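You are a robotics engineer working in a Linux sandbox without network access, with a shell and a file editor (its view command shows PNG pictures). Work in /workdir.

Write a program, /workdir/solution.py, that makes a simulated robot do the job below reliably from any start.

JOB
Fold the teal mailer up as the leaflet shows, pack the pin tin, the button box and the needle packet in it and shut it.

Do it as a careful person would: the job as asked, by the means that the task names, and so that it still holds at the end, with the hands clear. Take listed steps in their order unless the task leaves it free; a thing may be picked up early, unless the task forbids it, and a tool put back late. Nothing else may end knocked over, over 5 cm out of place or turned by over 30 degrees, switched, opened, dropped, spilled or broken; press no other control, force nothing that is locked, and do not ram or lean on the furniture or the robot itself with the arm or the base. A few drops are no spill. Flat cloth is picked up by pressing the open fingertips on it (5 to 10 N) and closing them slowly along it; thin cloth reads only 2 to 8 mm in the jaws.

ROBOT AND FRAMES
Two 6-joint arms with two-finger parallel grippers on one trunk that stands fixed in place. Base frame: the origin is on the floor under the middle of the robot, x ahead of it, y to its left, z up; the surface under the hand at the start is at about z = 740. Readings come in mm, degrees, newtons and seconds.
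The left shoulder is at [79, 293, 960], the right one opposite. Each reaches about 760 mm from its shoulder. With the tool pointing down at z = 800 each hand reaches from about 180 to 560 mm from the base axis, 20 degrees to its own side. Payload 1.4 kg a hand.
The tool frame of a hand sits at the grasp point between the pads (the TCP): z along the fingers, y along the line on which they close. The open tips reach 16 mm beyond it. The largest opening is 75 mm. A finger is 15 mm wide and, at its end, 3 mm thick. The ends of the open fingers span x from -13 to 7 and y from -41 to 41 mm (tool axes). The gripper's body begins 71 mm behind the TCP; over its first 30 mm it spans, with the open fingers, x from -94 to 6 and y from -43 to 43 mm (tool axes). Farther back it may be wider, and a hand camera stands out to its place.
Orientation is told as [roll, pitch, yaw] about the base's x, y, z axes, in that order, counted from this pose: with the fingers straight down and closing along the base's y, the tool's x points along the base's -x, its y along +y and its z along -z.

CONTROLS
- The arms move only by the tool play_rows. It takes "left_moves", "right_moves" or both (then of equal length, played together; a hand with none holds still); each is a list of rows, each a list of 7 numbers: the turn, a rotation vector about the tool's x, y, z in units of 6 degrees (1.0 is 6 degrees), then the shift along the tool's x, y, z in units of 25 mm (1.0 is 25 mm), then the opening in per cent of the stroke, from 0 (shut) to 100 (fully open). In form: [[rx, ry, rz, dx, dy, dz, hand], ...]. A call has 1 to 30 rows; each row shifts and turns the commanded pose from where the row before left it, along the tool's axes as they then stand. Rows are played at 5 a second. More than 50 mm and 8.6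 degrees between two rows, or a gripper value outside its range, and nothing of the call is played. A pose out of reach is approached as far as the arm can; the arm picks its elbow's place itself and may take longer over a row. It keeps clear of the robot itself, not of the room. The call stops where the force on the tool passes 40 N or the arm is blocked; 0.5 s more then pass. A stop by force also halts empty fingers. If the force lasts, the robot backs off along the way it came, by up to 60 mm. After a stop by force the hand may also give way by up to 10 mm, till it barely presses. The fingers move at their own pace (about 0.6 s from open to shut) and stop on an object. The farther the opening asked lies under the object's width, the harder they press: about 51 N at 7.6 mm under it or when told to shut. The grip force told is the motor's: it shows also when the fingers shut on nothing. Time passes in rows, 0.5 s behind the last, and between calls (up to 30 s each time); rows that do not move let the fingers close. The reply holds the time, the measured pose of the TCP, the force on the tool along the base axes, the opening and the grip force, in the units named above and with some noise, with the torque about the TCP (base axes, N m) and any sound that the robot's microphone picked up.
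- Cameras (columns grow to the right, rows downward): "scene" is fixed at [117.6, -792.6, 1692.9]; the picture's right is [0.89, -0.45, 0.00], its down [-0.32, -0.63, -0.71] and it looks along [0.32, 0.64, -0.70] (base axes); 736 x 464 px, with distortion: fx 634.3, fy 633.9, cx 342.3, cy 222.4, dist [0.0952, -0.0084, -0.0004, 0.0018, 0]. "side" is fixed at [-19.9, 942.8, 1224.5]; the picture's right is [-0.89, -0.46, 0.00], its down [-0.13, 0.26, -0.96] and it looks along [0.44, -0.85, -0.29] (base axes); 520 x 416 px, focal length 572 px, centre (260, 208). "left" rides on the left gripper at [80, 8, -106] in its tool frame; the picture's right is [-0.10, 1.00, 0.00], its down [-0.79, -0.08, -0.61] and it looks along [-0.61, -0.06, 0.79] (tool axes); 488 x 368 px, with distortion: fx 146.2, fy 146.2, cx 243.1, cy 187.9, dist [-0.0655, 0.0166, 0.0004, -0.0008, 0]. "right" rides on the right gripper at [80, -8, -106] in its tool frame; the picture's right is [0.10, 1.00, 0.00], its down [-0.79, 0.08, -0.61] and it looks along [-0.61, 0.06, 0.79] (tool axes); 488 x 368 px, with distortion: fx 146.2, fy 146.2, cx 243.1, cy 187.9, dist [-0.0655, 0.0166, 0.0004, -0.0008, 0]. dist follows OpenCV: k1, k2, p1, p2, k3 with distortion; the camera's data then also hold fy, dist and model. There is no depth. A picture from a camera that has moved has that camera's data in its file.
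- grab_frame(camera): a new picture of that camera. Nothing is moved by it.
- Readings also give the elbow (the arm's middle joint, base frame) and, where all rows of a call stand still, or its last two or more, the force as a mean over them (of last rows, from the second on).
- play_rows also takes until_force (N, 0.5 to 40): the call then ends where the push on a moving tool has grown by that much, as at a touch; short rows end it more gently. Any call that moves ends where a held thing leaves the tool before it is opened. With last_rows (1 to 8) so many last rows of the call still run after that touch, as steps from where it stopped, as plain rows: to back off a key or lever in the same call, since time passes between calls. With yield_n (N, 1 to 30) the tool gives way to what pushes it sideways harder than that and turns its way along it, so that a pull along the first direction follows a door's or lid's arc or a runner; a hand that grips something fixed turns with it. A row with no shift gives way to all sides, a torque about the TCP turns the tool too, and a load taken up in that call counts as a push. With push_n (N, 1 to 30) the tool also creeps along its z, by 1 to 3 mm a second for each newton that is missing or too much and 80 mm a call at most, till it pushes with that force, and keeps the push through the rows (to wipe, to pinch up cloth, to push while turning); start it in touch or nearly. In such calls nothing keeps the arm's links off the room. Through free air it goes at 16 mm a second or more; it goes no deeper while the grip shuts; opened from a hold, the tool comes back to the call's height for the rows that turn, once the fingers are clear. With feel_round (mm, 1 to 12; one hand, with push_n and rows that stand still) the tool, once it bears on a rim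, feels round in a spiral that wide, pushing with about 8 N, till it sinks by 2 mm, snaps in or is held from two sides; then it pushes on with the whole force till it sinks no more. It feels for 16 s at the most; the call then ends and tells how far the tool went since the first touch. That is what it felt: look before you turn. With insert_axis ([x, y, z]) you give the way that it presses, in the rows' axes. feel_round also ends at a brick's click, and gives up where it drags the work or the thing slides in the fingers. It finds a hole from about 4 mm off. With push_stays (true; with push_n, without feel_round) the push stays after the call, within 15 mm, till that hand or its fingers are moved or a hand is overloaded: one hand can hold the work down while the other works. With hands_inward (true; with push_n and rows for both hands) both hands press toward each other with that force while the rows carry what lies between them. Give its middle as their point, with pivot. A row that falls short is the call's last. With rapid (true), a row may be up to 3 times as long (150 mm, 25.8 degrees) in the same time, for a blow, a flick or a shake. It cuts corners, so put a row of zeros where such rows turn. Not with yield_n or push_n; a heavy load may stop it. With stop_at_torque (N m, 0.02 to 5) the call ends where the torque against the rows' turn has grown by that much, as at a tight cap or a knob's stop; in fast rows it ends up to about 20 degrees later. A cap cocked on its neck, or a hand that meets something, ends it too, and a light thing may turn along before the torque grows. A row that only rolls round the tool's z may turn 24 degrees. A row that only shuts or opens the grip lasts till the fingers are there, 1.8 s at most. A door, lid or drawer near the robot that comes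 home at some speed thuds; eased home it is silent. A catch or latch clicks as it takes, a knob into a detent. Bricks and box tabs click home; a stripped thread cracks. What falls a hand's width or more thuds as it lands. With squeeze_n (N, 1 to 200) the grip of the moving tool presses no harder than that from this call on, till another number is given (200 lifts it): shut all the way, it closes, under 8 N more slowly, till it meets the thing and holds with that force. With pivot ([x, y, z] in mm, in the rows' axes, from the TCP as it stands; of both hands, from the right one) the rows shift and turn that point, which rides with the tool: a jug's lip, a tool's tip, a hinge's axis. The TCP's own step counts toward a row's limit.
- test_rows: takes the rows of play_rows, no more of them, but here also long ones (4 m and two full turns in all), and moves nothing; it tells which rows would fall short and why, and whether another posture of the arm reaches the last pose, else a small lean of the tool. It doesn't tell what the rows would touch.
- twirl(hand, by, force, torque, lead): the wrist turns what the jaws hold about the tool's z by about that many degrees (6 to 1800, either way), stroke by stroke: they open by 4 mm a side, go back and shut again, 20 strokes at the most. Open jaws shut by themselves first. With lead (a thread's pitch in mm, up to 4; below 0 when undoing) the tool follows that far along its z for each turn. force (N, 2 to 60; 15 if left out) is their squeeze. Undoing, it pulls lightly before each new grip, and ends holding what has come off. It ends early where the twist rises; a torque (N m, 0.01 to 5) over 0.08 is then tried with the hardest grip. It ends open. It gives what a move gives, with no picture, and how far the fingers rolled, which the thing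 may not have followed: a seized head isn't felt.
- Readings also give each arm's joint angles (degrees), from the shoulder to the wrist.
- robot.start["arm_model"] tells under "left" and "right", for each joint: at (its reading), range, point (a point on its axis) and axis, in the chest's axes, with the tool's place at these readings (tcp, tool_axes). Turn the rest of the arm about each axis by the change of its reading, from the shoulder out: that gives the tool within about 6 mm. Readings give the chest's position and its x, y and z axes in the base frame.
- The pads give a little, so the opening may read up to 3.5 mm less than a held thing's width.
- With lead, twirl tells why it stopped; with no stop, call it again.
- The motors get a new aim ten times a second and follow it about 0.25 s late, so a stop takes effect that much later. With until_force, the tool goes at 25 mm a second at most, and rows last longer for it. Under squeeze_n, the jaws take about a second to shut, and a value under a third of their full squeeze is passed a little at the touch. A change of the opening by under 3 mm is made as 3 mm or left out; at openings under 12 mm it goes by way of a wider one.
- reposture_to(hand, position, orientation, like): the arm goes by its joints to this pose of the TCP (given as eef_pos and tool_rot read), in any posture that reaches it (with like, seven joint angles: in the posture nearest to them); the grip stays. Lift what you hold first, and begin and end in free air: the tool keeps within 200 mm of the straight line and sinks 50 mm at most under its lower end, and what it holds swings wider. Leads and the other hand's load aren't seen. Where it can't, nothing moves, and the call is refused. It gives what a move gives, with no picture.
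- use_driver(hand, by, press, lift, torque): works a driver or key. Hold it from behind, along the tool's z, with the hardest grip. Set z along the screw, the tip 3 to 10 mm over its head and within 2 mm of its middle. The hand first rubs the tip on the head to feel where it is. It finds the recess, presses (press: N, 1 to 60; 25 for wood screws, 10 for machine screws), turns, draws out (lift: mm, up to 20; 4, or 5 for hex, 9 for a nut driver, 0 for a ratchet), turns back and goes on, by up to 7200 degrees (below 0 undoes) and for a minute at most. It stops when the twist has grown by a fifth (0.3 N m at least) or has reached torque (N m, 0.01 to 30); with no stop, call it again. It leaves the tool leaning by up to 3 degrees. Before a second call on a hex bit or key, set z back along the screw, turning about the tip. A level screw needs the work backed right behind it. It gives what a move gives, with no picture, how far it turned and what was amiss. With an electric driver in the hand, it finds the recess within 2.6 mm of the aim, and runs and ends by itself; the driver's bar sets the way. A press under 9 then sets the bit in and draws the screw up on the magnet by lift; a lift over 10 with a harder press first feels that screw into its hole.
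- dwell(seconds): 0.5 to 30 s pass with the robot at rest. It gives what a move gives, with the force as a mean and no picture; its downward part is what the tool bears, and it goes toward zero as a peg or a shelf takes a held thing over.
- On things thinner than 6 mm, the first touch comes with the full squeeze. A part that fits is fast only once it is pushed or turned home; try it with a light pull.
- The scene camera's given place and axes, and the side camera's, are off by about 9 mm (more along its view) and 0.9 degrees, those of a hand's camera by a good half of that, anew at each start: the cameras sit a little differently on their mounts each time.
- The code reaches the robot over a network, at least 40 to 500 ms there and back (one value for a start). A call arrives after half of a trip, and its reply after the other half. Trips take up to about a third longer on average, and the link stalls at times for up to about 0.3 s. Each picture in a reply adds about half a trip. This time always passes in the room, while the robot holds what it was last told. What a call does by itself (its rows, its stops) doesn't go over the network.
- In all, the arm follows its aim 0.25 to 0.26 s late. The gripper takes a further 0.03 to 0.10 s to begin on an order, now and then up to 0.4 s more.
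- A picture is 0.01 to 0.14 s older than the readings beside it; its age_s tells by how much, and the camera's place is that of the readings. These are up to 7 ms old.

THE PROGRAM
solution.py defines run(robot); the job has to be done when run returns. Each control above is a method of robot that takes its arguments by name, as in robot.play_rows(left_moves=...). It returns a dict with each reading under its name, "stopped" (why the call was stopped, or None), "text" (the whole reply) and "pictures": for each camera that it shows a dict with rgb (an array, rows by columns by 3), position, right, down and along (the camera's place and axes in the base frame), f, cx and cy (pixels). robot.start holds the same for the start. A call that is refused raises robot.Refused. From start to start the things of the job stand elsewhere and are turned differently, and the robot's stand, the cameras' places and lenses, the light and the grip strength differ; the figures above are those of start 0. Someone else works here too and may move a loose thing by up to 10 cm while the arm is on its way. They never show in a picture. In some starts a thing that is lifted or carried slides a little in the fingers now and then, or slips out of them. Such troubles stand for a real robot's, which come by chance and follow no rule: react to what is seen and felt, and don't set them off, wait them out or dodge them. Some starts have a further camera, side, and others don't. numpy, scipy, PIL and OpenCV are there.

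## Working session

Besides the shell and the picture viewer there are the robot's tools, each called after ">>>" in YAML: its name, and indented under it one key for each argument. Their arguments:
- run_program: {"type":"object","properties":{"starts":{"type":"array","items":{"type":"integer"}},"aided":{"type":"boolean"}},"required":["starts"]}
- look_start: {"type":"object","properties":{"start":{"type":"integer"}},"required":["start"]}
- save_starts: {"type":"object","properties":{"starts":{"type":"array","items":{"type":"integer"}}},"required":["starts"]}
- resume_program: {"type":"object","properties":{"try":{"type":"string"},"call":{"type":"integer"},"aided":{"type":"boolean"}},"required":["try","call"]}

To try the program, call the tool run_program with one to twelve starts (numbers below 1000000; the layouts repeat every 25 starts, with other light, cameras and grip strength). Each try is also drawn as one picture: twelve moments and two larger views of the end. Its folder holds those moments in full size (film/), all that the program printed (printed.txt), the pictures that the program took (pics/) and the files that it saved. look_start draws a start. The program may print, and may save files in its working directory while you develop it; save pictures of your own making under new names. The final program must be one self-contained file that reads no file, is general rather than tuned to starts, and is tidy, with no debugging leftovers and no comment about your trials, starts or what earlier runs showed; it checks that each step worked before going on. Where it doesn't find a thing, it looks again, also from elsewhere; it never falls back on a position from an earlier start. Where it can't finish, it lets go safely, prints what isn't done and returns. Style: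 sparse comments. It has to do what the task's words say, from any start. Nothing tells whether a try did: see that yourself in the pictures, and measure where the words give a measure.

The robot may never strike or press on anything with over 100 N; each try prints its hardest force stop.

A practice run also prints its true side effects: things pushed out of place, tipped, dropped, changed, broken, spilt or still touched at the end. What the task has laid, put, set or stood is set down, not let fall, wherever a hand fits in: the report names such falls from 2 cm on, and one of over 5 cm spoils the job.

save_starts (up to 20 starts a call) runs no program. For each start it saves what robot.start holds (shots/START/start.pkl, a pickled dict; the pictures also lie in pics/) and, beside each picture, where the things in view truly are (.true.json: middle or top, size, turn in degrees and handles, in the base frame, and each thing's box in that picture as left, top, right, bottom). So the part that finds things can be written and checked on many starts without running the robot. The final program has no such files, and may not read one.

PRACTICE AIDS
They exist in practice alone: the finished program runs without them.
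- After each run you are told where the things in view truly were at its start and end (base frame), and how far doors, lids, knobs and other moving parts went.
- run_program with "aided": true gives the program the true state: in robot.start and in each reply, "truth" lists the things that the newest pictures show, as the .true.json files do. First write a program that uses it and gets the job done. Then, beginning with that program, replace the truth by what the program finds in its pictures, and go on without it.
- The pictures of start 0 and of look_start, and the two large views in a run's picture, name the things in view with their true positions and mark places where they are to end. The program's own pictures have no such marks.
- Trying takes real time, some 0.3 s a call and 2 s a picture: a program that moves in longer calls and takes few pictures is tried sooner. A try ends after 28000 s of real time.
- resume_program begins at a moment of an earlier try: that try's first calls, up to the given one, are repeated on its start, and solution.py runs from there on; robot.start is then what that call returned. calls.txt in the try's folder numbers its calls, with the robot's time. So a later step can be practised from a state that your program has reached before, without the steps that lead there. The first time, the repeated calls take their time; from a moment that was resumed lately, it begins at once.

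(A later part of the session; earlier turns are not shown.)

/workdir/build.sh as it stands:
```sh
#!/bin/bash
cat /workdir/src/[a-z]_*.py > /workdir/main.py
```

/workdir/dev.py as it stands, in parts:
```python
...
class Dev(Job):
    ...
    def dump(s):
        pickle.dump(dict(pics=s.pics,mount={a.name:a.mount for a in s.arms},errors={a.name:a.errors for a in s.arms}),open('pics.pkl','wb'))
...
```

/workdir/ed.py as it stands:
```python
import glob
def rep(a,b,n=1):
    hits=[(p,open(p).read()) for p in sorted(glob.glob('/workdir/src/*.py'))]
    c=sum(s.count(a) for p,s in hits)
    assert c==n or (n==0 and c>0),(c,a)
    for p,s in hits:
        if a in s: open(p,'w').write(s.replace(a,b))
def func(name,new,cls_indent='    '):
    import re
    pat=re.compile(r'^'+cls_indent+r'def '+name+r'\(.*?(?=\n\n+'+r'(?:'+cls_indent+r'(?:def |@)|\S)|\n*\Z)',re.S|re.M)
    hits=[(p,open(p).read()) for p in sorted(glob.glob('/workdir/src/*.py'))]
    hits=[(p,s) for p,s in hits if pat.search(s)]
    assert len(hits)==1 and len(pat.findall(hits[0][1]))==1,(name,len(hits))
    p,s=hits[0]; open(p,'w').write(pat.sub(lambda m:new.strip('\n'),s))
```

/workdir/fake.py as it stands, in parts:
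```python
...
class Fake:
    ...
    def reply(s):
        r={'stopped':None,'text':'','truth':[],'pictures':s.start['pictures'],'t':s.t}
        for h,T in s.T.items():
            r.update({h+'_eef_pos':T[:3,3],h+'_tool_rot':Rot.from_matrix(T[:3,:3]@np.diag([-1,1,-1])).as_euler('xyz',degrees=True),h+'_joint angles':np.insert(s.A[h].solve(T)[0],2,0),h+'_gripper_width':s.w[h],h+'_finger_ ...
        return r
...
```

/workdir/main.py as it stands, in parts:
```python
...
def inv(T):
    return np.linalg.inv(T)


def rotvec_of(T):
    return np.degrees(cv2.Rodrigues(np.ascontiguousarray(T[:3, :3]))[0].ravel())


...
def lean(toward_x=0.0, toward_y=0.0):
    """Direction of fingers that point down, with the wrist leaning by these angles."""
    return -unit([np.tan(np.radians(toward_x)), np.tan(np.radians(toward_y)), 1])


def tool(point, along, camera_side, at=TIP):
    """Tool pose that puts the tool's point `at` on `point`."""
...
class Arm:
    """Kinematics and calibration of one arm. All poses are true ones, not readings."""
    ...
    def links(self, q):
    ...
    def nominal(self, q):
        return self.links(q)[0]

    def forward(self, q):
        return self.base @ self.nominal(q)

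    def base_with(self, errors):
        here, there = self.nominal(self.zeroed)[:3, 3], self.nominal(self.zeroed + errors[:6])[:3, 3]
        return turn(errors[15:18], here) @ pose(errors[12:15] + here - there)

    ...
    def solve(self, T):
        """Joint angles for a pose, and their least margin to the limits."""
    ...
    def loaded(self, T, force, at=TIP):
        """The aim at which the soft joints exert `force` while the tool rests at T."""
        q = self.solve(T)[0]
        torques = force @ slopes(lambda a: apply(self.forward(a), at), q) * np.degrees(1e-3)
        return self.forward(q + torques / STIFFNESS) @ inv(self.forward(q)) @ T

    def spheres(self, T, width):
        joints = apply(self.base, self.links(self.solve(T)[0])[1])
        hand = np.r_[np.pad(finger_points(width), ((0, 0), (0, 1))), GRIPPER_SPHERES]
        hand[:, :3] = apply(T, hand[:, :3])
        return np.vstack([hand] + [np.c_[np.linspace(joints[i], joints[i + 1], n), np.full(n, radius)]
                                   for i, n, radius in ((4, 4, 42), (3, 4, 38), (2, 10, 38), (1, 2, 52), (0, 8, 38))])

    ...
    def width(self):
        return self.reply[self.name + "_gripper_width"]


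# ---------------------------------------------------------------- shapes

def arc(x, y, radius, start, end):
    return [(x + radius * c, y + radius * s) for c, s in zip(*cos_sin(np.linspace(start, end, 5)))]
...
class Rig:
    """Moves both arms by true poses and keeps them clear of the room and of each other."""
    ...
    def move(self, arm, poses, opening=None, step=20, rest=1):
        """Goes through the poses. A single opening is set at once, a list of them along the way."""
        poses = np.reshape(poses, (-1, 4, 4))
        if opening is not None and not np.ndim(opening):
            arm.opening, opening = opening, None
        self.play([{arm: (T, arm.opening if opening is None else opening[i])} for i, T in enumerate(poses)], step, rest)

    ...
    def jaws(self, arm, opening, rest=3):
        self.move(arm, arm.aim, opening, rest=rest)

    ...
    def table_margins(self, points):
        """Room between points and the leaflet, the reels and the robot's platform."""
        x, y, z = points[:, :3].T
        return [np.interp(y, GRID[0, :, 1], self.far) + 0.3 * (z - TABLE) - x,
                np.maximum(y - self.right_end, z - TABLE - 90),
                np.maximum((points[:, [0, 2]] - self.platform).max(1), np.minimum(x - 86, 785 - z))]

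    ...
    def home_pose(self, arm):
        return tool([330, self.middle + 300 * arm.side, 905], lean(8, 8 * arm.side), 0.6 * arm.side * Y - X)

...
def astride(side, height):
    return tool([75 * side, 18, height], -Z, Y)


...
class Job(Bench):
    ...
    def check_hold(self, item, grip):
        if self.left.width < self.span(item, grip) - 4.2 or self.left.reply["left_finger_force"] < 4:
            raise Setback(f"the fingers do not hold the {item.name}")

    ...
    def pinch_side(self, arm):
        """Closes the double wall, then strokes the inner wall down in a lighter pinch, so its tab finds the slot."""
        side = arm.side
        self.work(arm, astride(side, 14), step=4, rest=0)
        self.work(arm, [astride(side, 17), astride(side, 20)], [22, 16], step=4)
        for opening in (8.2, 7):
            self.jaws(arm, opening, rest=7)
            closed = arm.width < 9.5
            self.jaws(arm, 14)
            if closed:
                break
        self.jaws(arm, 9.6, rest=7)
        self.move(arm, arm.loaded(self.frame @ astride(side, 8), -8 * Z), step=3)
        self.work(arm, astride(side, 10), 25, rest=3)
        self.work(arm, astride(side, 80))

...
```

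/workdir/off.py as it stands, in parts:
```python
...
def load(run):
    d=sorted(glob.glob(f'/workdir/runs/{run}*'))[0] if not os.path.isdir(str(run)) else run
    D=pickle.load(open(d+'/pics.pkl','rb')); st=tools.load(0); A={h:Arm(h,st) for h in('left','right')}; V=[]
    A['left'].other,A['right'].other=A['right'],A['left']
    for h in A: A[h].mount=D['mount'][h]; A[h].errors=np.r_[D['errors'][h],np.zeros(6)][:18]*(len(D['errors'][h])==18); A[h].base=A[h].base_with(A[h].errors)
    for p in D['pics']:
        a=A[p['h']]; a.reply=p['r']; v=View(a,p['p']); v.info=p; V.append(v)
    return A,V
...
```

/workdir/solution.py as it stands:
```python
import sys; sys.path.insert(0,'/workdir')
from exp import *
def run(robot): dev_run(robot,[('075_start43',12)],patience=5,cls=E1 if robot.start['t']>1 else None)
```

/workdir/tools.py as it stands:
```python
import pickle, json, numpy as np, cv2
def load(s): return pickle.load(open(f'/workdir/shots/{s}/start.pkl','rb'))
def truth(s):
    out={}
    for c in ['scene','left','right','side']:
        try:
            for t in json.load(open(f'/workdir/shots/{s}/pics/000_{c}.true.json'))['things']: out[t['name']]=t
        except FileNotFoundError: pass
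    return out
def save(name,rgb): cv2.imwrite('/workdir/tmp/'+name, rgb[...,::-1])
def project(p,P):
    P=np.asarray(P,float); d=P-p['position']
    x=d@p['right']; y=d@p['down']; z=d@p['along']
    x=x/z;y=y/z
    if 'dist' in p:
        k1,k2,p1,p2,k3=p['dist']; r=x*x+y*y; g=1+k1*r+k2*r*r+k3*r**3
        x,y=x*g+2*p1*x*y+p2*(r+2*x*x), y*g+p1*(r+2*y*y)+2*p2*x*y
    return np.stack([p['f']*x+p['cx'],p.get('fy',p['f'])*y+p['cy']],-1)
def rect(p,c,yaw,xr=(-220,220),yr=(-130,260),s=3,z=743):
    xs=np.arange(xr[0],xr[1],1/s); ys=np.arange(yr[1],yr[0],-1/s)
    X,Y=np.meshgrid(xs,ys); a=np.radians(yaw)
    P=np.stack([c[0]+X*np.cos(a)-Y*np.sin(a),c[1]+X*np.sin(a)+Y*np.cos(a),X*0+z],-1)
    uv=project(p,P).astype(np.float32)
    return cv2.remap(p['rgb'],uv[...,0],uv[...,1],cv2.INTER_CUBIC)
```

```bash
cd /workdir; cat tmp/lk.py; ls runs | tail -12; cat dev.py | head -120
```

```text
import glob,re,sys
for d in sorted(sum([glob.glob('/workdir/runs/'+p+'*') for p in sys.argv[1:]],[])):
    try: L=open(d+'/trace.txt').read().split('\n')
    except: continue
    st={}; out={}
    for l in L:
        for k,v in re.findall(r'(wtop[+-]|iwal[+-]|back)=(-?\d+)',l): st[k]=int(v)
        if re.search(r'lock_side|pinch_side|press_side',l):
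            m=[x for x in re.findall(r' ([lr]) (-?\d+),(-?\d+),(-?\d+) d\S+ F(\S+) w([\d.]+)(?: g(\d+))?',l) if abs(int(x[1]))>60]
            if m:
                h,x,y,z,F,w,g=m[0]; s='+' if h=='l' else '-'
                if (0<float(w)<14 or (float(w)==0 and int(z)<59)) : out.setdefault(s,[f"b{st.get('back')}"]).append(f"z{z}w{w}g{g}F{F.split(',')[2]}:{st.get('wtop'+s)}/{st.get('iwal'+s)}")
    for s,v in out.items(): print(d.split('/')[-1],s,' '.join(v[:8]))
071_start27
072_start27
073_start0
074_start35
074_start36
074_start37
074_start38
075_start40
075_start41
075_start42
075_start43
076_start43
import sys,pickle,time,copy,traceback,glob,os; sys.path.insert(0,'/workdir')
import main
from main import *
np.set_printoptions(precision=1,suppress=True,linewidth=220)
LOG=open('log.txt','w'); TRACE=open('trace.txt','w'); MOVES=[]
def log(*a,**k): print(*a,file=LOG,flush=True,**k)
main.print=lambda *a:log('!!',*a)
def f0(v): return ','.join(f'{x:.0f}' for x in v)
TNAME={'front wall':'front','back wall':'back','lid':'lid','tuck flap':'tuck'}
for n,s in(('left',-1),('right',1)):
    for a,b in(('front ear','front ear'),('back ear','back ear'),('outer wall','outer wall'),('wall top','wall top'),('inner wall','inner wall'),('lid wing','wing')): TNAME[f'{n} {a}']=(b,s)
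def short(k): return k if isinstance(k,str) else k[0][0]+k[0].split()[-1][:3]+'-+'[k[1]>0]
class Spy:
    def __init__(s,robot,g): s.robot=robot; s.g=g
    def __getattr__(s,k):
        f=getattr(s.robot,k)
        if k in('play_rows','dwell'): s.g.calls+=1
        return f
    def grab_frame(s,**k):
        s.g.calls+=1; r=s.robot.grab_frame(**k); s.g.spy({'t':s.g.t,**r}); return r
class Dev(Job):
    def __init__(s,robot):
        s.calls=0; s.truth=flat_state(0,0,0); s.titems={}; s.pics=[]; s.tilt=0; s.age=np.zeros(22); s.aided='truth' in robot.start; s.fmax=0
        super().__init__(Spy(robot,s)); s.note(robot.start)
    def note(s,r):
        s.spy(r)
        if 'left the tool' in (r.get('stopped') or ''): log('  left',s.calls)
        elif r.get('stopped') or 'out of reach' in r['text']: log('   STOP',s.calls,[l[:260] for l in r['text'].split('\n') if 'reach' in l or 'stop' in l or 'short' in l],'qL',f0(np.delete(r['left_joint angles'],2)),'qR',f0(np.delete(r['right_joint angles'],2)))
        for l in r['text'].split('\n'):
            if 'heard' in l: log('   ',s.calls,l[:80])
        s.fmax=max(s.fmax,*[np.linalg.norm(r[h+'_contact_force']) for h in('left','right')])
        super().note(r)
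        if s.box is not None: s.trace()
        return r
    def trace(s):
        fr=[f.name+':'+str(f.lineno) for f in traceback.extract_stack() if f.filename.endswith('main.py') and f.name not in('play','move','work','note','jaws','move_both','wait','approach')][-1]
        out=f'{s.calls} {fr}'; B=inv(s.frame); last=s.__dict__.setdefault('last',{})
        for a in s.arms:
            p=apply(B@a.pose,TIP); k=last.get(a.name)
            if k is None or np.linalg.norm(k[:3]-p)>1 or abs(k[3]-a.width)>.6 or (s.__dict__.get('verbose') is a):
                out+=f" {a.name[0]} {f0(p)} d{f0(p-apply(B@a.aim,TIP))} F{f0(B[:3,:3]@a.reply[a.name+'_contact_force'])} w{a.width:.1f}"+(f" g{a.reply[a.name+'_finger_force']:.0f}" if 5<a.width<22 else ''); last[a.name]=np.r_[p,a.width]
        if s.aided:
            old=last.setdefault('truth',s.truth.copy())
            for k,i in SLOT.items():
                if abs(s.truth[i]-old[i])>(.9 if k[0]=='wall top' else 2): out+=f' {short(k)}={s.truth[i]:.0f}'; old[i]=s.truth[i]
            if np.abs(s.truth-old)[:4].max()>1 or abs(s.tilt-last.get('tilt',0))>1: old[:4]=s.truth[:4]; last['tilt']=s.tilt; out+=' box'+f0([*apply(B,s.truth[:3])[:2],wrap(s.truth[3]-s.box[3]),s.tilt])
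        print(out,file=TRACE,flush=True)
    def spy(s,r):
        for t in r.get('truth',[]):
            if t['name']=='teal mailer': s.truth[[0,1,3]]=*t['centre'][:2],t['yaw']; s.tilt=t['tilt']; s.age[0]=r['t']
            elif t['name'][12:] in TNAME: k=SLOT[TNAME[t['name'][12:]]]; s.truth[k]=t['now']; s.age[k]=r['t']
            elif 'teal' not in t['name']: s.titems[t['name']]=(*t['centre'],t.get('yaw'),t.get('tilt'))
    @property
    def t(s): return s.left.reply['t']
    def picture(s,arm):
        v=super().picture(arm); r={k:x for k,x in arm.reply.items() if k not in('truth','text','pictures')}
        s.pics.append(dict(h=arm.name,r=r,p=v.lens,errors=arm.errors.copy(),truth=s.truth.copy(),age=s.t-s.age,items=dict(s.titems),box=None if s.box is None else s.box.copy(),expected=dict(s.expected),locked=dict(s.locked),call=s.calls)); return v
    def place(s):
        e=wrap(s.box-s.truth)[[0,1,3]]
        return f0(s.box[[0,1,3]])+(' err %.1f,%.1f,%.1f'%tuple(e) if s.aided else '')
    def look(s,arm,like=None):
        if s.seen_by is arm: return
        n=len(s.pics); old=s.box.copy(); exp=dict(s.expected)
        try: super().look(arm,like)
        finally:
            out=[]
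            for k,i in SLOT.items():
                fresh=s.aided and s.t-s.age[i]<1
                if k in exp or abs(s.box[i]-old[i])>5 or (fresh and abs(s.box[i]-s.truth[i])>6): out.append(f'{short(k)} {s.box[i]:.0f}'+(f'/{s.truth[i]:.0f}' if fresh else ''))
            log(f'  look {arm.name[0]} #{n}'+'+'*(len(s.pics)-n-1),s.place(),f'mv {np.hypot(*(s.box-old)[:2]):.0f}',*out)
    def find_blank_again(s,arm): super().find_blank_again(arm); log('  blank',s.place())
    def carry(s,arm,place): log('  carry',arm.name[0],f0(place)); super().carry(arm,place)
    def push(s,*a): lag=super().push(*a); log(f'  push lag {lag:.1f}'); return lag
    def check_grip(s,arm):
        if not 1<arm.width<4.5: log('  width',arm.width)
        super().check_grip(arm)
    def titem(s,item):
        t=[v for k,v in s.titems.items() if item.name in k]
        return t[0] if t else None
    def ierr(s,item):
        t=s.titem(item)
        if item.state is None: return 'none'
        return f0(item.state[[0,1,3]])+(' err %.1f,%.1f,%.0f z%.0f tilt%.0f'%(item.state[0]-t[0],item.state[1]-t[1],wrap(item.state[3]-t[3],180),t[2],t[4] or 0) if t else '')
    def check_hold(s,item,grip):
        if item.state is not None: log('  pick',item.name[:3],s.ierr(item),'w',s.left.width)
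        super().check_hold(item,grip)
    def register(s,view):
        r=super().register(view)
        if r is None: log('  register none')
        return r
    def locate(s,item):
        try: super().locate(item)
        finally: log('  locate',item.name[:3],s.ierr(item),'in box',f0(apply(inv(s.frame),item.state[:3])) if item.state is not None else '')
    def look_inside(s,item):
        r=super().look_inside(item); t=s.titem(item)
        log('  inside',item.name[:3],r[0],'?' if r[1] is None else f0(r[1][:2]),'/',f0(apply(inv(placement(s.truth)),t[:3]))+' y%.0f t%.0f'%(wrap(t[3]-s.truth[3],180),t[4] or 0) if t else ''); return r
    def survey(s):
        super().survey(); log('  survey',s.place(),'table',f0([s.near,np.median(s.far),s.left_end,s.right_end]),*[s.ierr(i) for i in s.items],sep=' | ')
    def dump(s):
        pickle.dump(dict(pics=s.pics,mount={a.name:a.mount for a in s.arms},errors={a.name:a.errors for a in s.arms}),open('pics.pkl','wb'))
    def attempt(s,name,step,*args):
        s.save(); log(f'[{s.index}] {name} t={s.t:.0f} call={s.calls} F{s.fmax:.0f}'); s.fmax=0; s.index+=1
        if s.index>s.until: raise KeyboardInterrupt
        return super().attempt(name,step,*args)
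    def withdraw(s):
        s.fails+=1
        if s.fails>s.patience: raise KeyboardInterrupt
        super().withdraw()
    def save(s):
        d={k:v for k,v in s.__dict__.items() if k not in('robot','pics','until','patience','fails')}
        if s.index>5: d['sightings']=[]
        if s.index>0:
            keep=[a.reply for a in s.arms]
            for a in s.arms: a.reply={k:x for k,x in a.reply.items() if k!='pictures'}
            ev=[(v,v.evidence,v.rgb,v.yellowness) for v,*_ in s.sightings]
            for v,*_ in ev: v.evidence=v.rgb=v.yellowness=None
            pickle.dump(d,open(f'state{s.index:02d}.pkl','wb'))
            for v,a,b,c in ev: v.evidence,v.rgb,v.yellowness=a,b,c
            for a,r in zip(s.arms,keep): a.reply=r
    def steps(s): return super().steps()[s.index:]
```

```bash
cd /workdir && python3 tmp/lk.py 075 076; grep -n -E "pinch_side|press_side" runs/076_start43/trace.txt | cut -c1-170 | head -70; cat exp.py
```

```text
075_start40 + b86 z22w8.5g44F0:68/112 z23w9.0g20F-1:67/112 z22w10.2g2F-1:70/108 z-0w9.5g2F5:84/97 z52w0.0gF15:94/85 z52w0.0gF17:94/85
075_start40 - b89 z21w9.0g17F-0:68/112 z23w9.5g2F-1:71/109 z3w9.5g2F3:84/96 z53w0.0gF21:93/86 z53w0.0gF17:93/86
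075_start41 + b87 z23w8.6g36F0:70/110 z22w13.7g0F0:70/106 z22w9.6g2F-0:71/108 z0w9.6g1F3:85/96 z52w0.0gF19:93/86 z53w0.0gF19:93/86
075_start41 - b87 z22w9.1g10F0:70/110 z22w9.4g3F-2:71/110 z4w9.4g3F5:84/96 z53w0.0gF19:94/85 z53w0.0gF20:94/85
075_start42 + b86 z24w8.7g33F-0:70/110 z25w13.7g0F2:70/110 z24w9.7g2F-1:74/106 z1w9.5g1F1:84/97 z52w0.0gF19:92/87 z52w0.0gF20:92/87
075_start42 - b88 z22w8.7g33F2:69/111 z22w13.9g0F-0:71/106 z22w9.8g1F0:72/108 z4w9.7g1F-0:85/96 z-1w9.7g1F6:85/96 z52w0.0gF19:92/87 z52w0.0gF21:92/87
075_start43 + b88 z21w8.7g30F-0:70/110 z21w13.7g0F-1:70/107 z21w9.0g17F-1:69/111 z20w9.7g2F-1:71/109 z-0w9.4g1F7:84/97 z52w0.0gF21:92/87 z51w0.0gF22:92/87
075_start43 - b88 z22w8.7g32F-0:71/110 z22w13.7g0F-1:70/110 z22w9.7g1F-0:73/107 z1w9.5g1F2:86/95 z53w0.0gF20:91/88 z54w0.0gF17:91/88
076_start43 - bNone z19w8.8g23F-0:69/111 z20w13.9g0F-1:70/106 z20w8.5g41F-0:69/111 z21w8.5g42F-3:69/111 z15w8.5g42F28:69/111 z19w8.5g32F0:68/112 z19w13.6g0F-0:71/106
38:345 pinch_side:1658 r -72,17,13 d3,-1,-1 F2,0,2 w27.9 iwal-=59
39:346 pinch_side:1659 r -75,17,19 d-0,-1,-1 F0,0,-4 w15.3 g5 wtop-=75 iwal-=97 box-2,1,-0,2
40:347 pinch_side:1661 r -77,17,19 d-2,-1,-1 F0,-2,-0 w8.8 g23 wtop-=69 iwal-=111
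41:348 pinch_side:1663 r -77,17,20 d-2,-1,-0 F0,1,-1 w13.9 g0 wtop-=70 iwal-=106
42:349 pinch_side:1666 l 24,-44,32 d-15,-8,14 F1,-1,3 w2.7 r -77,16,20 d-2,-2,0 F-0,1,-0 w8.5 g41 wtop-=69 iwal-=111
43:350 pinch_side:1666 l 26,-43,30 d-14,-6,11 F1,0,13 w2.7 r -78,16,21 d-3,-2,1 F-1,0,-3 w8.5 g42
44:351 pinch_side:1667 r -78,19,15 d-2,3,13 F-1,-0,28 w8.5 g42 box-3,1,-0,0
45:352 pinch_side:1668 r -74,18,13 d1,-0,3 F1,-1,-1 w24.6 wtop-=72 iwal-=93
46:353 pinch_side:1669 r -75,16,82 d0,-2,2 F1,-2,-0 w24.5 owal-=52 wtop-=55 iwal-=64
62:372 pinch_side:1658 r -76,21,11 d-1,3,-3 F2,-1,0 w28.3 wtop-=75 iwal-=90
63:373 pinch_side:1659 r -75,20,18 d0,2,-2 F0,-2,-2 w15.8 g0 iwal-=97
64:374 pinch_side:1661 r -77,20,19 d-2,2,-1 F1,-2,0 w8.5 g32 wtop-=68 iwal-=112
65:375 pinch_side:1663 r -76,20,19 d-1,2,-1 F0,0,-0 w13.6 g0 wtop-=71 iwal-=106
66:376 pinch_side:1666 r -76,20,19 d-1,2,-1 F-0,1,-2 w8.5 g44 iwal-=110
67:377 pinch_side:1667 r -78,24,12 d-3,8,10 F-2,0,29 w8.5 g45
68:378 pinch_side:1668 r -75,22,9 d-0,4,-1 F1,-1,-0 w24.6 wtop-=73 iwal-=96
69:379 pinch_side:1669 r -75,20,80 d-0,2,-0 F-0,1,-1 w24.5 owal-=52 wtop-=54 iwal-=64
86:400 pinch_side:1658 r -77,20,12 d-2,2,-2 F1,-0,1 w28.3 wtop-=75 iwal-=90
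87:401 pinch_side:1659 r -76,19,19 d-1,1,-1 F0,-2,-1 w15.8 g0 wtop-=74 iwal-=98
88:402 pinch_side:1661 r -78,18,20 d-3,0,0 F-1,1,0 w9.0 g16 wtop-=69 iwal-=111
89:403 pinch_side:1663 r -76,18,20 d-1,0,0 F2,1,-1 w14.1 g0 wtop-=70 iwal-=103
90:404 pinch_side:1666 l 19,-47,36 d-20,-10,18 F1,-1,1 w2.7 r -78,18,20 d-3,0,-0 F-1,-1,-0 w11.1 g4 wtop-=69 iwal-=108 box-4,-2,-1,1
91:405 pinch_side:1666 l 21,-44,32 d-17,-8,15 F-2,-2,11 w2.7 r -78,19,21 d-3,1,1 F-0,-1,-1 w9.5 g3 wtop-=70 box-4,-0,-1,0
92:406 pinch_side:1667 r -79,19,3 d-3,4,0 F-1,1,5 w9.7 g3 wtop-=84 iwal-=97
93:407 pinch_side:1668 r -77,19,10 d-2,1,0 F0,-1,-0 w24.6
94:408 pinch_side:1669 r -77,20,80 d-2,2,0 F-0,-1,-1 w24.6
97:412 press_side:1675 r -70,12,67 d2,0,1 F0,-1,1 w0.0
98:413 press_side:1676 r -73,14,54 d6,2,7 F-1,0,19 w0.0 wtop-=93 iwal-=87
99:414 press_side:1677 r -72,12,83 d0,0,1 F0,0,-1 w0.0
101:416 press_side:1675 r -71,13,66 d1,1,-0 F-0,-0,-0 w0.0
102:417 press_side:1676 r -74,13,53 d5,1,6 F-0,-1,20 w0.0
103:418 press_side:1677 r -72,12,81 d-0,0,-1 F0,-0,-1 w0.0
from dev import *
class E1(Dev):
    def pinch_side(s,arm):
        if s.__dict__.get('once'): return super().pinch_side(arm)
        s.once=True; s.work(arm,astride(arm.side,80))
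    def lay_in(s,item,grip):
        p=item.place
        if item.name[0]=='b' and not s.__dict__.get('twice'): s.twice=True; item.place=(p[0]+8,p[1])
        try: super().lay_in(item,grip)
        finally: item.place=p
    def straighten(s,item,state):
        c=s.calls; super().straighten(item,state)
        if s.calls>c: s.look_inside(item)
    def work(s,arm,poses,*a,**k):
        if s.index==21 and not s.__dict__.get('thrice') and a and list(a[0])==[42,55]:
            s.thrice=True
            super().work(arm,[wedge(1,21,45,42),wedge(1,21,58,55),wedge(1,40,45,72),backed(wedge(1,60,40,72),50)],[42,55,72,72],step=8)
            s.wait(3); s.look(arm); raise Setback('test')
        super().work(arm,poses,*a,**k)
```

```bash
cd /workdir && cat probe.py | head -60; grep -n -B2 -A6 "other arm" runs/076_start43/log.txt | cut -c1-330; grep -l "other arm" runs/0[67]*/log.txt
```

```text
import sys,pickle; sys.path.insert(0,'/workdir')
from main import *
def run(robot):
    g=Rig(robot); a=g.left; rng=np.random.default_rng(0); out=[]
    q0=a.solve(a.reading)[0]
    for n in range(700):
        while True:
            q=rng.uniform([-10,-25,118,-80,35,-110],[85,40,168,80,145,110])
            T=a.nominal(q); z=T[:3,2]
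            if z[2]<-0.35 and 745<apply(T,TIP)[2]<900 and T[0,3]>170: break
        P=[a.reading]+[a.nominal(v) for v in np.linspace(q0,q,25)[1:]]
        rows=[np.r_[rotvec_of(inv(A)@B)/6,(inv(A)@B)[:3,3]/25,50].tolist() for A,B in zip(P,P[1:])]
        try: r=robot.test_rows(left_moves=rows)
        except robot.Refused as e: r={'text':'REF '+str(e)}
        out.append((q0,q,r['text']))
    pickle.dump(out,open('probe.pkl','wb'))
48-[19] fold the tuck t=1344 call=538 F13
49-  carry r 404,-29,105
50:   STOP 543 ['left hand out of reach, approached as far as the arm can: row 24 (row 24: the arm would meet the other arm; short by 15.0 mm and 4.0 degrees)'] qL 62,19,95,37,103,-76 qR 21,49,87,36,41,-78
51-  look l #34 404,-29,105 err 3.7,0.2,-0.3 mv 0
52-!! Could not fold the tuck: out of reach.
53-  look r #34 399,-38,102 err -0.7,0.5,-0.9 mv 11
54-  look l #35 401,-40,103 err 1.1,-2.1,1.0 mv 2
55-  look l #36 401,-40,103 err 2.1,-2.0,0.9 mv 0 lid -41 tuck 81
56-[20] shut the lid t=1424 call=567 F17
runs/067_start3/log.txt
runs/076_start43/log.txt
```

```bash
cd /workdir && sed -n 120,200p dev.py; cat dr; cat dryrun.py | head -80
```

```text
    def steps(s): return super().steps()[s.index:]
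def dev_run(robot,resume=None,until=99,patience=99,cls=None):
    cls=cls or Dev
    if resume and robot.start['t']>1:
        for name,k in resume:
            d=pickle.load(open(glob.glob(f'/workdir/runs/{name}*')[0]+f'/state{k:02d}.pkl','rb'))
            if np.allclose(d['left'].reply['left_eef_pos']+d['left'].reply['right_eef_pos'],robot.start['left_eef_pos']+robot.start['right_eef_pos'],atol=1.5) and abs(d['left'].reply['t']-robot.start['t'])<40: break
        else: log('no state matches')
        g=cls.__new__(cls); g.__dict__.update(d); g.robot=Spy(robot,g); g.pics=[]; g.__dict__.setdefault('clicks_before',{}); g.__dict__.setdefault('platform',np.array([186.,872])); [setattr(a,'place',b) for a,b in zip(g.items,((-30.5,-18),(26.5,-18),(-1,26)))]
    else: g=cls(robot); g.index=0
    g.until,g.patience,g.fails=until,patience,0
    try: g.carry_out()
    except KeyboardInterrupt: log('cut at',g.t,g.calls)
    except Exception: log(traceback.format_exc())
    g.dump()
#!/bin/bash
cd /workdir; ./build.sh; python3 dryrun.py "$@" 2>&1 | grep -E "==|(far|reel|plat|hous|other|joint|~things)=-|Error|Trace|File|total|Setback" | cut -c1-260 | sed 's/  */ /g'
import sys,os,time,traceback; sys.path.insert(0,'/workdir'); os.chdir('/workdir/tmp')
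from fake import *
from dev import *
import main
LAY={0:(300,230),1:(200,230),3:(350,180),5:(200,180),8:(350,330),14:(300,280),19:(250,180),21:(150,230)}
NAMES='far reel plat hous table other things joint'.split()
class Dry(Dev):
    def survey(s):
        for a in s.arms: s.travel(a,s.home_pose(a),75)
        s.box=s.truth.copy(); s.box[6:]=0; s.near,s.left_end=LAY[s.n]; s.far=np.full(GRID.shape[1],s.near+(330. if s.n==8 else 400.)); s.right_end=s.left_end-690+24
        if s.n==8: s.far[GRID[0,:,1]>200]=760
        s.middle=min(s.left_end-300,0)
        for it in s.items:
            t=[v for k,v in s.titems.items() if it.name in k][0]; it.state=np.array([t[0],t[1],748,t[3],0,0.]); it.true=it.state.copy()
    def look(s,arm,like=None):
        if s.seen_by is arm: return
        h=[a.hold for a in s.arms]; Job.look(s,arm,like); s.looks+=1; s.left.hold,s.right.hold=h
    def measure(s,views): return creased(s.box,s.expected|({'back':74} if any(k[0]=='back ear' and v>60 for k,v in s.expected.items()) else {}))
    def picture(s,arm): return None
    def sight_blank(s,v): return True
    def find_blank_again(s,arm):
        Job.find_blank_again(s,arm); print('    blank at',f0(s.box[[0,1,3]]))
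    def check_grip(s,arm): pass
    def check_hold(s,*a): pass
    def press_side(s,arm): s.clicks+=1; super().press_side(arm)
    def locate(s,item): Job.locate(s,item)
    def carry(s,arm,place): print('    carry',arm.name,f0(s.box[[0,1,3]]),'->',f0(place)); super().carry(arm,place)
    def travel(s,arm,goal,opening=None):
        s.free=True; super().travel(arm,goal,opening); s.free=False
    def look_inside(s,item):
        st=np.r_[np.add(item.place,(9,0)),9.5,0,0,0]; print('    room',np.round([s.clearance(s.left,[s.frame@packing_pose(item,*st[:2],y)],item.width+8,s.things()) for y in(0,10,25)])); return True,st
    def register(s,v): return s.frame
    def lay_in(s,item,grip): s.cur=item; Job.lay_in(s,item,grip)
main.find_item=lambda item,views,t,h=0:item.state.copy()
def go(n):
    R=Fake(n); g=Dry(R); g.n=n; g.index=0; g.looks=0; g.free=False; low={}; cache={}; where={}
    def watch(hs):
        for h in hs:
            a=g.arms[h=='right']; o=a.other
            key=(None if g.box is None else g.box.tobytes(),str(g.expected),str([i.state for i in g.items]))
            if cache.get('k')!=key: cache.update(k=key,t=g.things(),l=cKDTree(g.loose_points()))
            m=g.margins(a,R.T[h],R.w[h],o.spheres(R.T[o.name],R.w[o.name]),cache['t'] if g.free else cache['l'])
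            for k,v in zip(NAMES,m):
                k=h[0]+('~' if g.free else ':')+k
                if v<low.get(k,99):
                    low[k]=v
                    if v<0: where[k]=[f.name+str(f.lineno) for f in traceback.extract_stack() if f.filename.endswith('main.py') and f.name not in('play','move','work','jaws','move_both','approach')][-2:]+[f0(a.solve(R.T[h])[0])]
    R.watch=watch; print('== start',n)
    for name,step,*args in g.steps():
        low.clear(); t0=R.t; c0=time.time(); l0=g.looks
        try: step(*args)
        except Exception: print(name,traceback.format_exc()); return
        print(f'{name[:28]:28s} {R.t-t0:4.0f}s cpu{time.time()-c0:3.0f} looks{g.looks-l0}',' '.join(f'{k}={v:.0f}'+(str(where[k]).replace("'",'') if v<0 and k[2:]!='table' else '') for k,v in low.items() if v<10))
    print('total',R.t)
for n in map(int,sys.argv[1:]): go(n)
```

```bash
cd /workdir && grep -h -A1 "other arm" runs/067_start3/log.txt | cut -c1-300; cat > tmp/oa.py <<'E'
import sys,pickle; sys.path.insert(0,'/workdir')
from main import *
np.set_printoptions(precision=0,suppress=True,linewidth=200)
st=pickle.load(open('shots/0/start.pkl','rb'))
L,R=Arm('left',st),Arm('right',st)
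d=pickle.load(open('runs/076_start43/pics.pkl','rb'))
for e in (0,1):
    if e:
        for a in (L,R): a.errors=d['errors'][a.name]; a.base=a.base_with(a.errors); print(a.errors.round(1).tolist())
    ql=np.array([62,19,95,37,103,-76.]); qr=np.array([21,49,87,36,41,-78.])
    a=L.spheres(L.forward(ql+L.errors[:6]),40); b=R.spheres(R.forward(qr+R.errors[:6]),3)
    D=cdist(a[:,:3],b[:,:3])-a[:,3:]-b[:,3]
    i,j=np.unravel_index(D.argmin(),D.shape); print(D.min(),i-len(a),j-len(b),a[i],b[j])
    print(L.links(ql)[1],'\n',R.links(qr)[1])
E
python3 tmp/oa.py
```

```text
   STOP 451 ['left hand out of reach, approached as far as the arm can: row 2 (row 2: the arm would meet the other arm; short by 4.0 mm and 1.0 degrees)'] qL 55,29,76,45,102,-19 qR 16,54,78,48,39,-94
!! Could not shut the lid: out of reach.
44.71597052486737 -25 -10 [ 264.  -83. 1124.   42.] [ 265. -221. 1133.   52.]
[[  69.  282.  960.]
 [ 110.  206. 1210.]
 [ 121.  185. 1264.]
 [ 226.  -13. 1165.]
 [ 243.  -44. 1100.]
 [ 264.  -83. 1124.]] 
 [[  79. -293.  960.]
 [ 265. -221. 1133.]
 [ 305. -206. 1175.]
 [ 464. -145.  999.]
 [ 473. -141.  925.]
 [ 520. -124.  932.]]
[0.4, 0.2, -0.1, 3.2, 1.3, -1.2, -0.9, -5.9, 2.6, -1.0, 0.0, 0.0, -0.8, 1.5, 1.7, 0.5, -0.5, -0.1]
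[-0.1, 0.1, 0.7, 1.7, -1.2, -3.5, -3.7, 0.6, 5.6, -0.9, 0.5, 0.5, 0.8, -1.5, 1.9, -0.5, -0.9, -0.0]
41.29102648040825 -25 -10 [ 270.  -86. 1114.   42.] [ 272. -220. 1133.   52.]
[[  69.  282.  960.]
 [ 110.  206. 1210.]
 [ 121.  185. 1264.]
 [ 226.  -13. 1165.]
 [ 243.  -44. 1100.]
 [ 264.  -83. 1124.]] 
 [[  79. -293.  960.]
 [ 265. -221. 1133.]
 [ 305. -206. 1175.]
 [ 464. -145.  999.]
 [ 473. -141.  925.]
 [ 520. -124.  932.]]
```

```bash
cd /workdir && python3 - <<'E'
from ed import *
rep('''        self.jaws(arm, 9.6, rest=7)
        self.move(arm, arm.loaded(self.frame @ astride(side, 8), -8 * Z), step=3)
''','''        for opening in (9.6, 9.6, 10, 10.4):
            self.jaws(arm, opening, rest=7)
            if arm.squeeze < 12:
                break
            self.jaws(arm, 14)
        self.move(arm, arm.loaded(self.frame @ astride(side, 8), -8 * Z), step=3)
''')
rep('''self.left.reply["left_finger_force"] < 4''','''self.left.squeeze < 4''')
rep('''        return self.reply[self.name + "_gripper_width"]
''','''        return self.reply[self.name + "_gripper_width"]

    @property
    def squeeze(self):
        return self.reply[self.name + "_finger_force"]
''')
E
./build.sh; grep -n "finger_force" fake.py
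cat > tmp/gen_oa.py <<'E'
import sys,pickle; sys.path.insert(0,'/workdir')
from main import *
st=pickle.load(open('shots/0/start.pkl','rb'))
g=Rig(type('R',(),{'start':st})); L,R=g.arms; rng=np.random.default_rng(0)
def cl(q):
    a=L.spheres(L.nominal(q[:6]),37.5); b=R.spheres(R.nominal(q[6:]),37.5)
    return (cdist(a[:,:3],b[:,:3])-a[:,3:]-b[:,3]).min()
def sample(a):
    while True:
        p=[rng.uniform(280,560),rng.uniform(-200,200)+a.side*40,rng.uniform(750,980)]
        T=tool(p,lean(*rng.uniform(-52,52,2)),np.array([*rng.normal(size=2),0]))
        q,m=a.solve(T)
        if m>6:
            s=a.spheres(T,37); 
            if (g.table_margins(s[:,:3])[2]-s[:,3]).min()>10: return q
q0=np.r_[L.solve(L.reading)[0],R.solve(R.reading)[0]]
qa=np.r_[L.solve(g.home_pose(L))[0],R.solve(g.home_pose(R))[0]]
out=[]
while len(out)<500:
    q=np.r_[sample(L),sample(R)]
    if cl(q)>-10: continue
    w=rng.integers(2); qs=q.copy(); qs[6*w]-=50   # swing one base away
    path=np.linspace(qa,qs,7)
    if min(cl(v) for v in np.linspace(qa,qs,12))<60: continue
    ts=np.linspace(0,1,26); cs=np.array([cl(qs+t*(q-qs)) for t in ts])
    i=np.argmax(cs<75); j=np.argmax(cs<-10)
    if i==0: continue
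    Q=np.r_[[q0],path,np.linspace(qs+ts[i-1]*(q-qs),qs+ts[j]*(q-qs),23)]
    out.append(Q)
pickle.dump(out,open('tmp/oa_paths.pkl','wb'))
E
time python3 tmp/gen_oa.py
cat > probe.py <<'E'
import sys,pickle; sys.path.insert(0,'/workdir')
from main import *
def run(robot):
    g=Rig(robot); out=[]
    for Q in pickle.load(open('/workdir/tmp/oa_paths.pkl','rb')):
        mv={}
        for a,q in ((g.left,Q[:,:6]),(g.right,Q[:,6:])):
            P=[a.reading]+[a.nominal(v) for v in q[1:]]
            mv[a.name+'_moves']=[np.r_[rotvec_of(inv(A)@B)/6,(inv(A)@B)[:3,3]/25,50].tolist() for A,B in zip(P,P[1:])]
        try: r=robot.test_rows(**mv)
        except robot.Refused as e: r={'text':'REF '+str(e)}
        out.append((Q,r['text']))
    pickle.dump(out,open('probe.pkl','wb'))
E
printf "import sys; sys.path.insert(0,'/workdir')\nfrom probe import *\n" > solution.py; python3 -c "import probe"
```

```text
13:            r.update({h+'_eef_pos':T[:3,3],h+'_tool_rot':Rot.from_matrix(T[:3,:3]@np.diag([-1,1,-1])).as_euler('xyz',degrees=True),h+'_joint angles':np.insert(s.A[h].solve(T)[0],2,0),h+'_gripper_width':s.w[h],h+'_finger_force':0,h+'_contact_force':np.zeros(3)})
real	0m49.960s
user	0m43.537s
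sys	0m6.568s
```

>>> run_program:
  starts: [0]
  aided: true

```text
start 0: the program ran to its end; ended at 31 s after 500 calls; force stops 0; side effects: none; picture: runs/077_start0/film.png
truly, at the start (base frame, mm): teal mailer middle [440.0, -161.0, 741.0], turned -28.0 degrees; pin tin middle [525.0, 182.0, 748.0], turned -11.0 degrees; teal mailer inside top [442.0, -157.0, 743.0], turned -28.0 degrees; button box middle [343.0, 78.0, 748.0], turned -169.0 degrees; needle packet middle [424.0, 98.0, 748.0], turned 112.0 degrees; teal mailer left front ear middle [322.0, -181.0, 741.0], turned to -0.0 degrees (shut 90.0, open 0.0); teal mailer left outer wall middle [346.0, -111.0, 741.0], turned to -0.0 degrees (shut 90.0, open 0.0); teal mailer front wall middle [406.0, -226.0, 741.0], turned to 0.0 degrees (shut 90.0, open 0.0); teal mailer left wall top middle [319.0, -97.0, 741.0], turned to -0.0 degrees (shut 90.0, open 0.0); teal mailer left inner wall middle [292.0, -83.0, 741.0], turned to -0.0 degrees (shut 90.0, open 0.0); teal mailer left back ear middle [390.0, -52.0, 741.0], turned to 0.0 degrees (shut 90.0, open 0.0); teal mailer back wall middle [474.0, -95.0, 741.0], turned to -0.0 degrees (shut 90.0, open 0.0); teal mailer right front ear middle [491.0, -269.0, 741.0], turned to -0.0 degrees (shut 90.0, open 0.0); teal mailer left lid wing middle [431.0, 9.0, 741.0], turned to 0.0 degrees (shut 90.0, open 0.0); teal mailer right outer wall middle [534.0, -210.0, 741.0], turned to -0.0 degrees (shut 90.0, open 0.0); teal mailer right back ear middle [558.0, -140.0, 741.0], turned to 0.0 degrees (shut 90.0, open 0.0)
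truly, at the end (base frame, mm): teal mailer middle [440.0, -161.0, 741.0], turned -28.0 degrees; pin tin middle [525.0, 182.0, 748.0], turned -11.0 degrees; teal mailer inside top [442.0, -157.0, 743.0], turned -28.0 degrees; button box middle [343.0, 78.0, 748.0], turned -169.0 degrees; needle packet middle [424.0, 98.0, 748.0], turned 112.0 degrees; teal mailer left front ear middle [322.0, -181.0, 741.0], turned to -0.0 degrees (shut 90.0, open 0.0); teal mailer left outer wall middle [346.0, -111.0, 741.0], turned to -0.0 degrees (shut 90.0, open 0.0); teal mailer front wall middle [406.0, -226.0, 741.0], turned to 0.0 degrees (shut 90.0, open 0.0); teal mailer left wall top middle [319.0, -97.0, 741.0], turned to -0.0 degrees (shut 90.0, open 0.0); teal mailer left inner wall middle [292.0, -83.0, 741.0], turned to -0.0 degrees (shut 90.0, open 0.0); teal mailer left back ear middle [390.0, -52.0, 741.0], turned to 0.0 degrees (shut 90.0, open 0.0); teal mailer back wall middle [474.0, -95.0, 741.0], turned to -0.0 degrees (shut 90.0, open 0.0); teal mailer right front ear middle [491.0, -269.0, 741.0], turned to -0.0 degrees (shut 90.0, open 0.0); teal mailer left lid wing middle [431.0, 9.0, 741.0], turned to 0.0 degrees (shut 90.0, open 0.0); teal mailer right outer wall middle [534.0, -210.0, 741.0], turned to -0.0 degrees (shut 90.0, open 0.0); teal mailer right back ear middle [558.0, -140.0, 741.0], turned to 0.0 degrees (shut 90.0, open 0.0)
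truly, parts that move: teal mailer left front ear turns from 90 (shut) to 0 (open) degrees: -0 at the start, -0 to -0 on the way, -0 at the end; teal mailer left outer wall turns from 90 (shut) to 0 (open) degrees: -0 at the start, -0 to -0 on the way, -0 at the end; teal mailer front wall turns from 90 (shut) to 0 (open) degrees: 0 at the start, 0 to 0 on the way, 0 at the end; teal mailer left wall top turns from 90 (shut) to 0 (open) degrees: -0 at the start, -0 to -0 on the way, -0 at the end; teal mailer left inner wall turns from 90 (shut) to 0 (open) degrees: -0 at the start, -0 to -0 on the way, -0 at the end; teal mailer left back ear turns from 90 (shut) to 0 (open) degrees: 0 at the start, 0 to 0 on the way, 0 at the end; teal mailer back wall turns from 90 (shut) to 0 (open) degrees: -0 at the start, -0 to -0 on the way, -0 at the end; teal mailer right front ear turns from 90 (shut) to 0 (open) degrees: -0 at the start, -0 to -0 on the way, -0 at the end
```

```bash
cd /workdir && cat > tmp/oa2.py <<'E'
import sys,pickle,collections; sys.path.insert(0,'/workdir')
from main import *
np.set_printoptions(precision=0,suppress=True,linewidth=200)
st=pickle.load(open('shots/0/start.pkl','rb'))
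L,R=Arm('left',st),Arm('right',st)
out=pickle.load(open('runs/077_start0/probe.pkl','rb'))
for Q,t in out[:3]: print(t[:500]);print()
E
python3 tmp/oa2.py
```

```text
left hand would fall short: row 26, 27, 28, 29, 30 (row 26: the arm would meet the other arm; short by 7.0 mm and 1.0 degrees; another posture of the arm reaches the last pose)

right hand would fall short: row 26, 27, 28, 29, 30 (row 26: the arm would meet the other arm; short by 12.0 mm and 1.0 degrees; another posture of the arm reaches the last pose)

right hand would fall short: row 22, 26, 27, 28, 29, 30 (row 22: the arm would meet the other arm; short by 5.0 mm and 1.0 degrees; another posture of the arm reaches the last pose)
```

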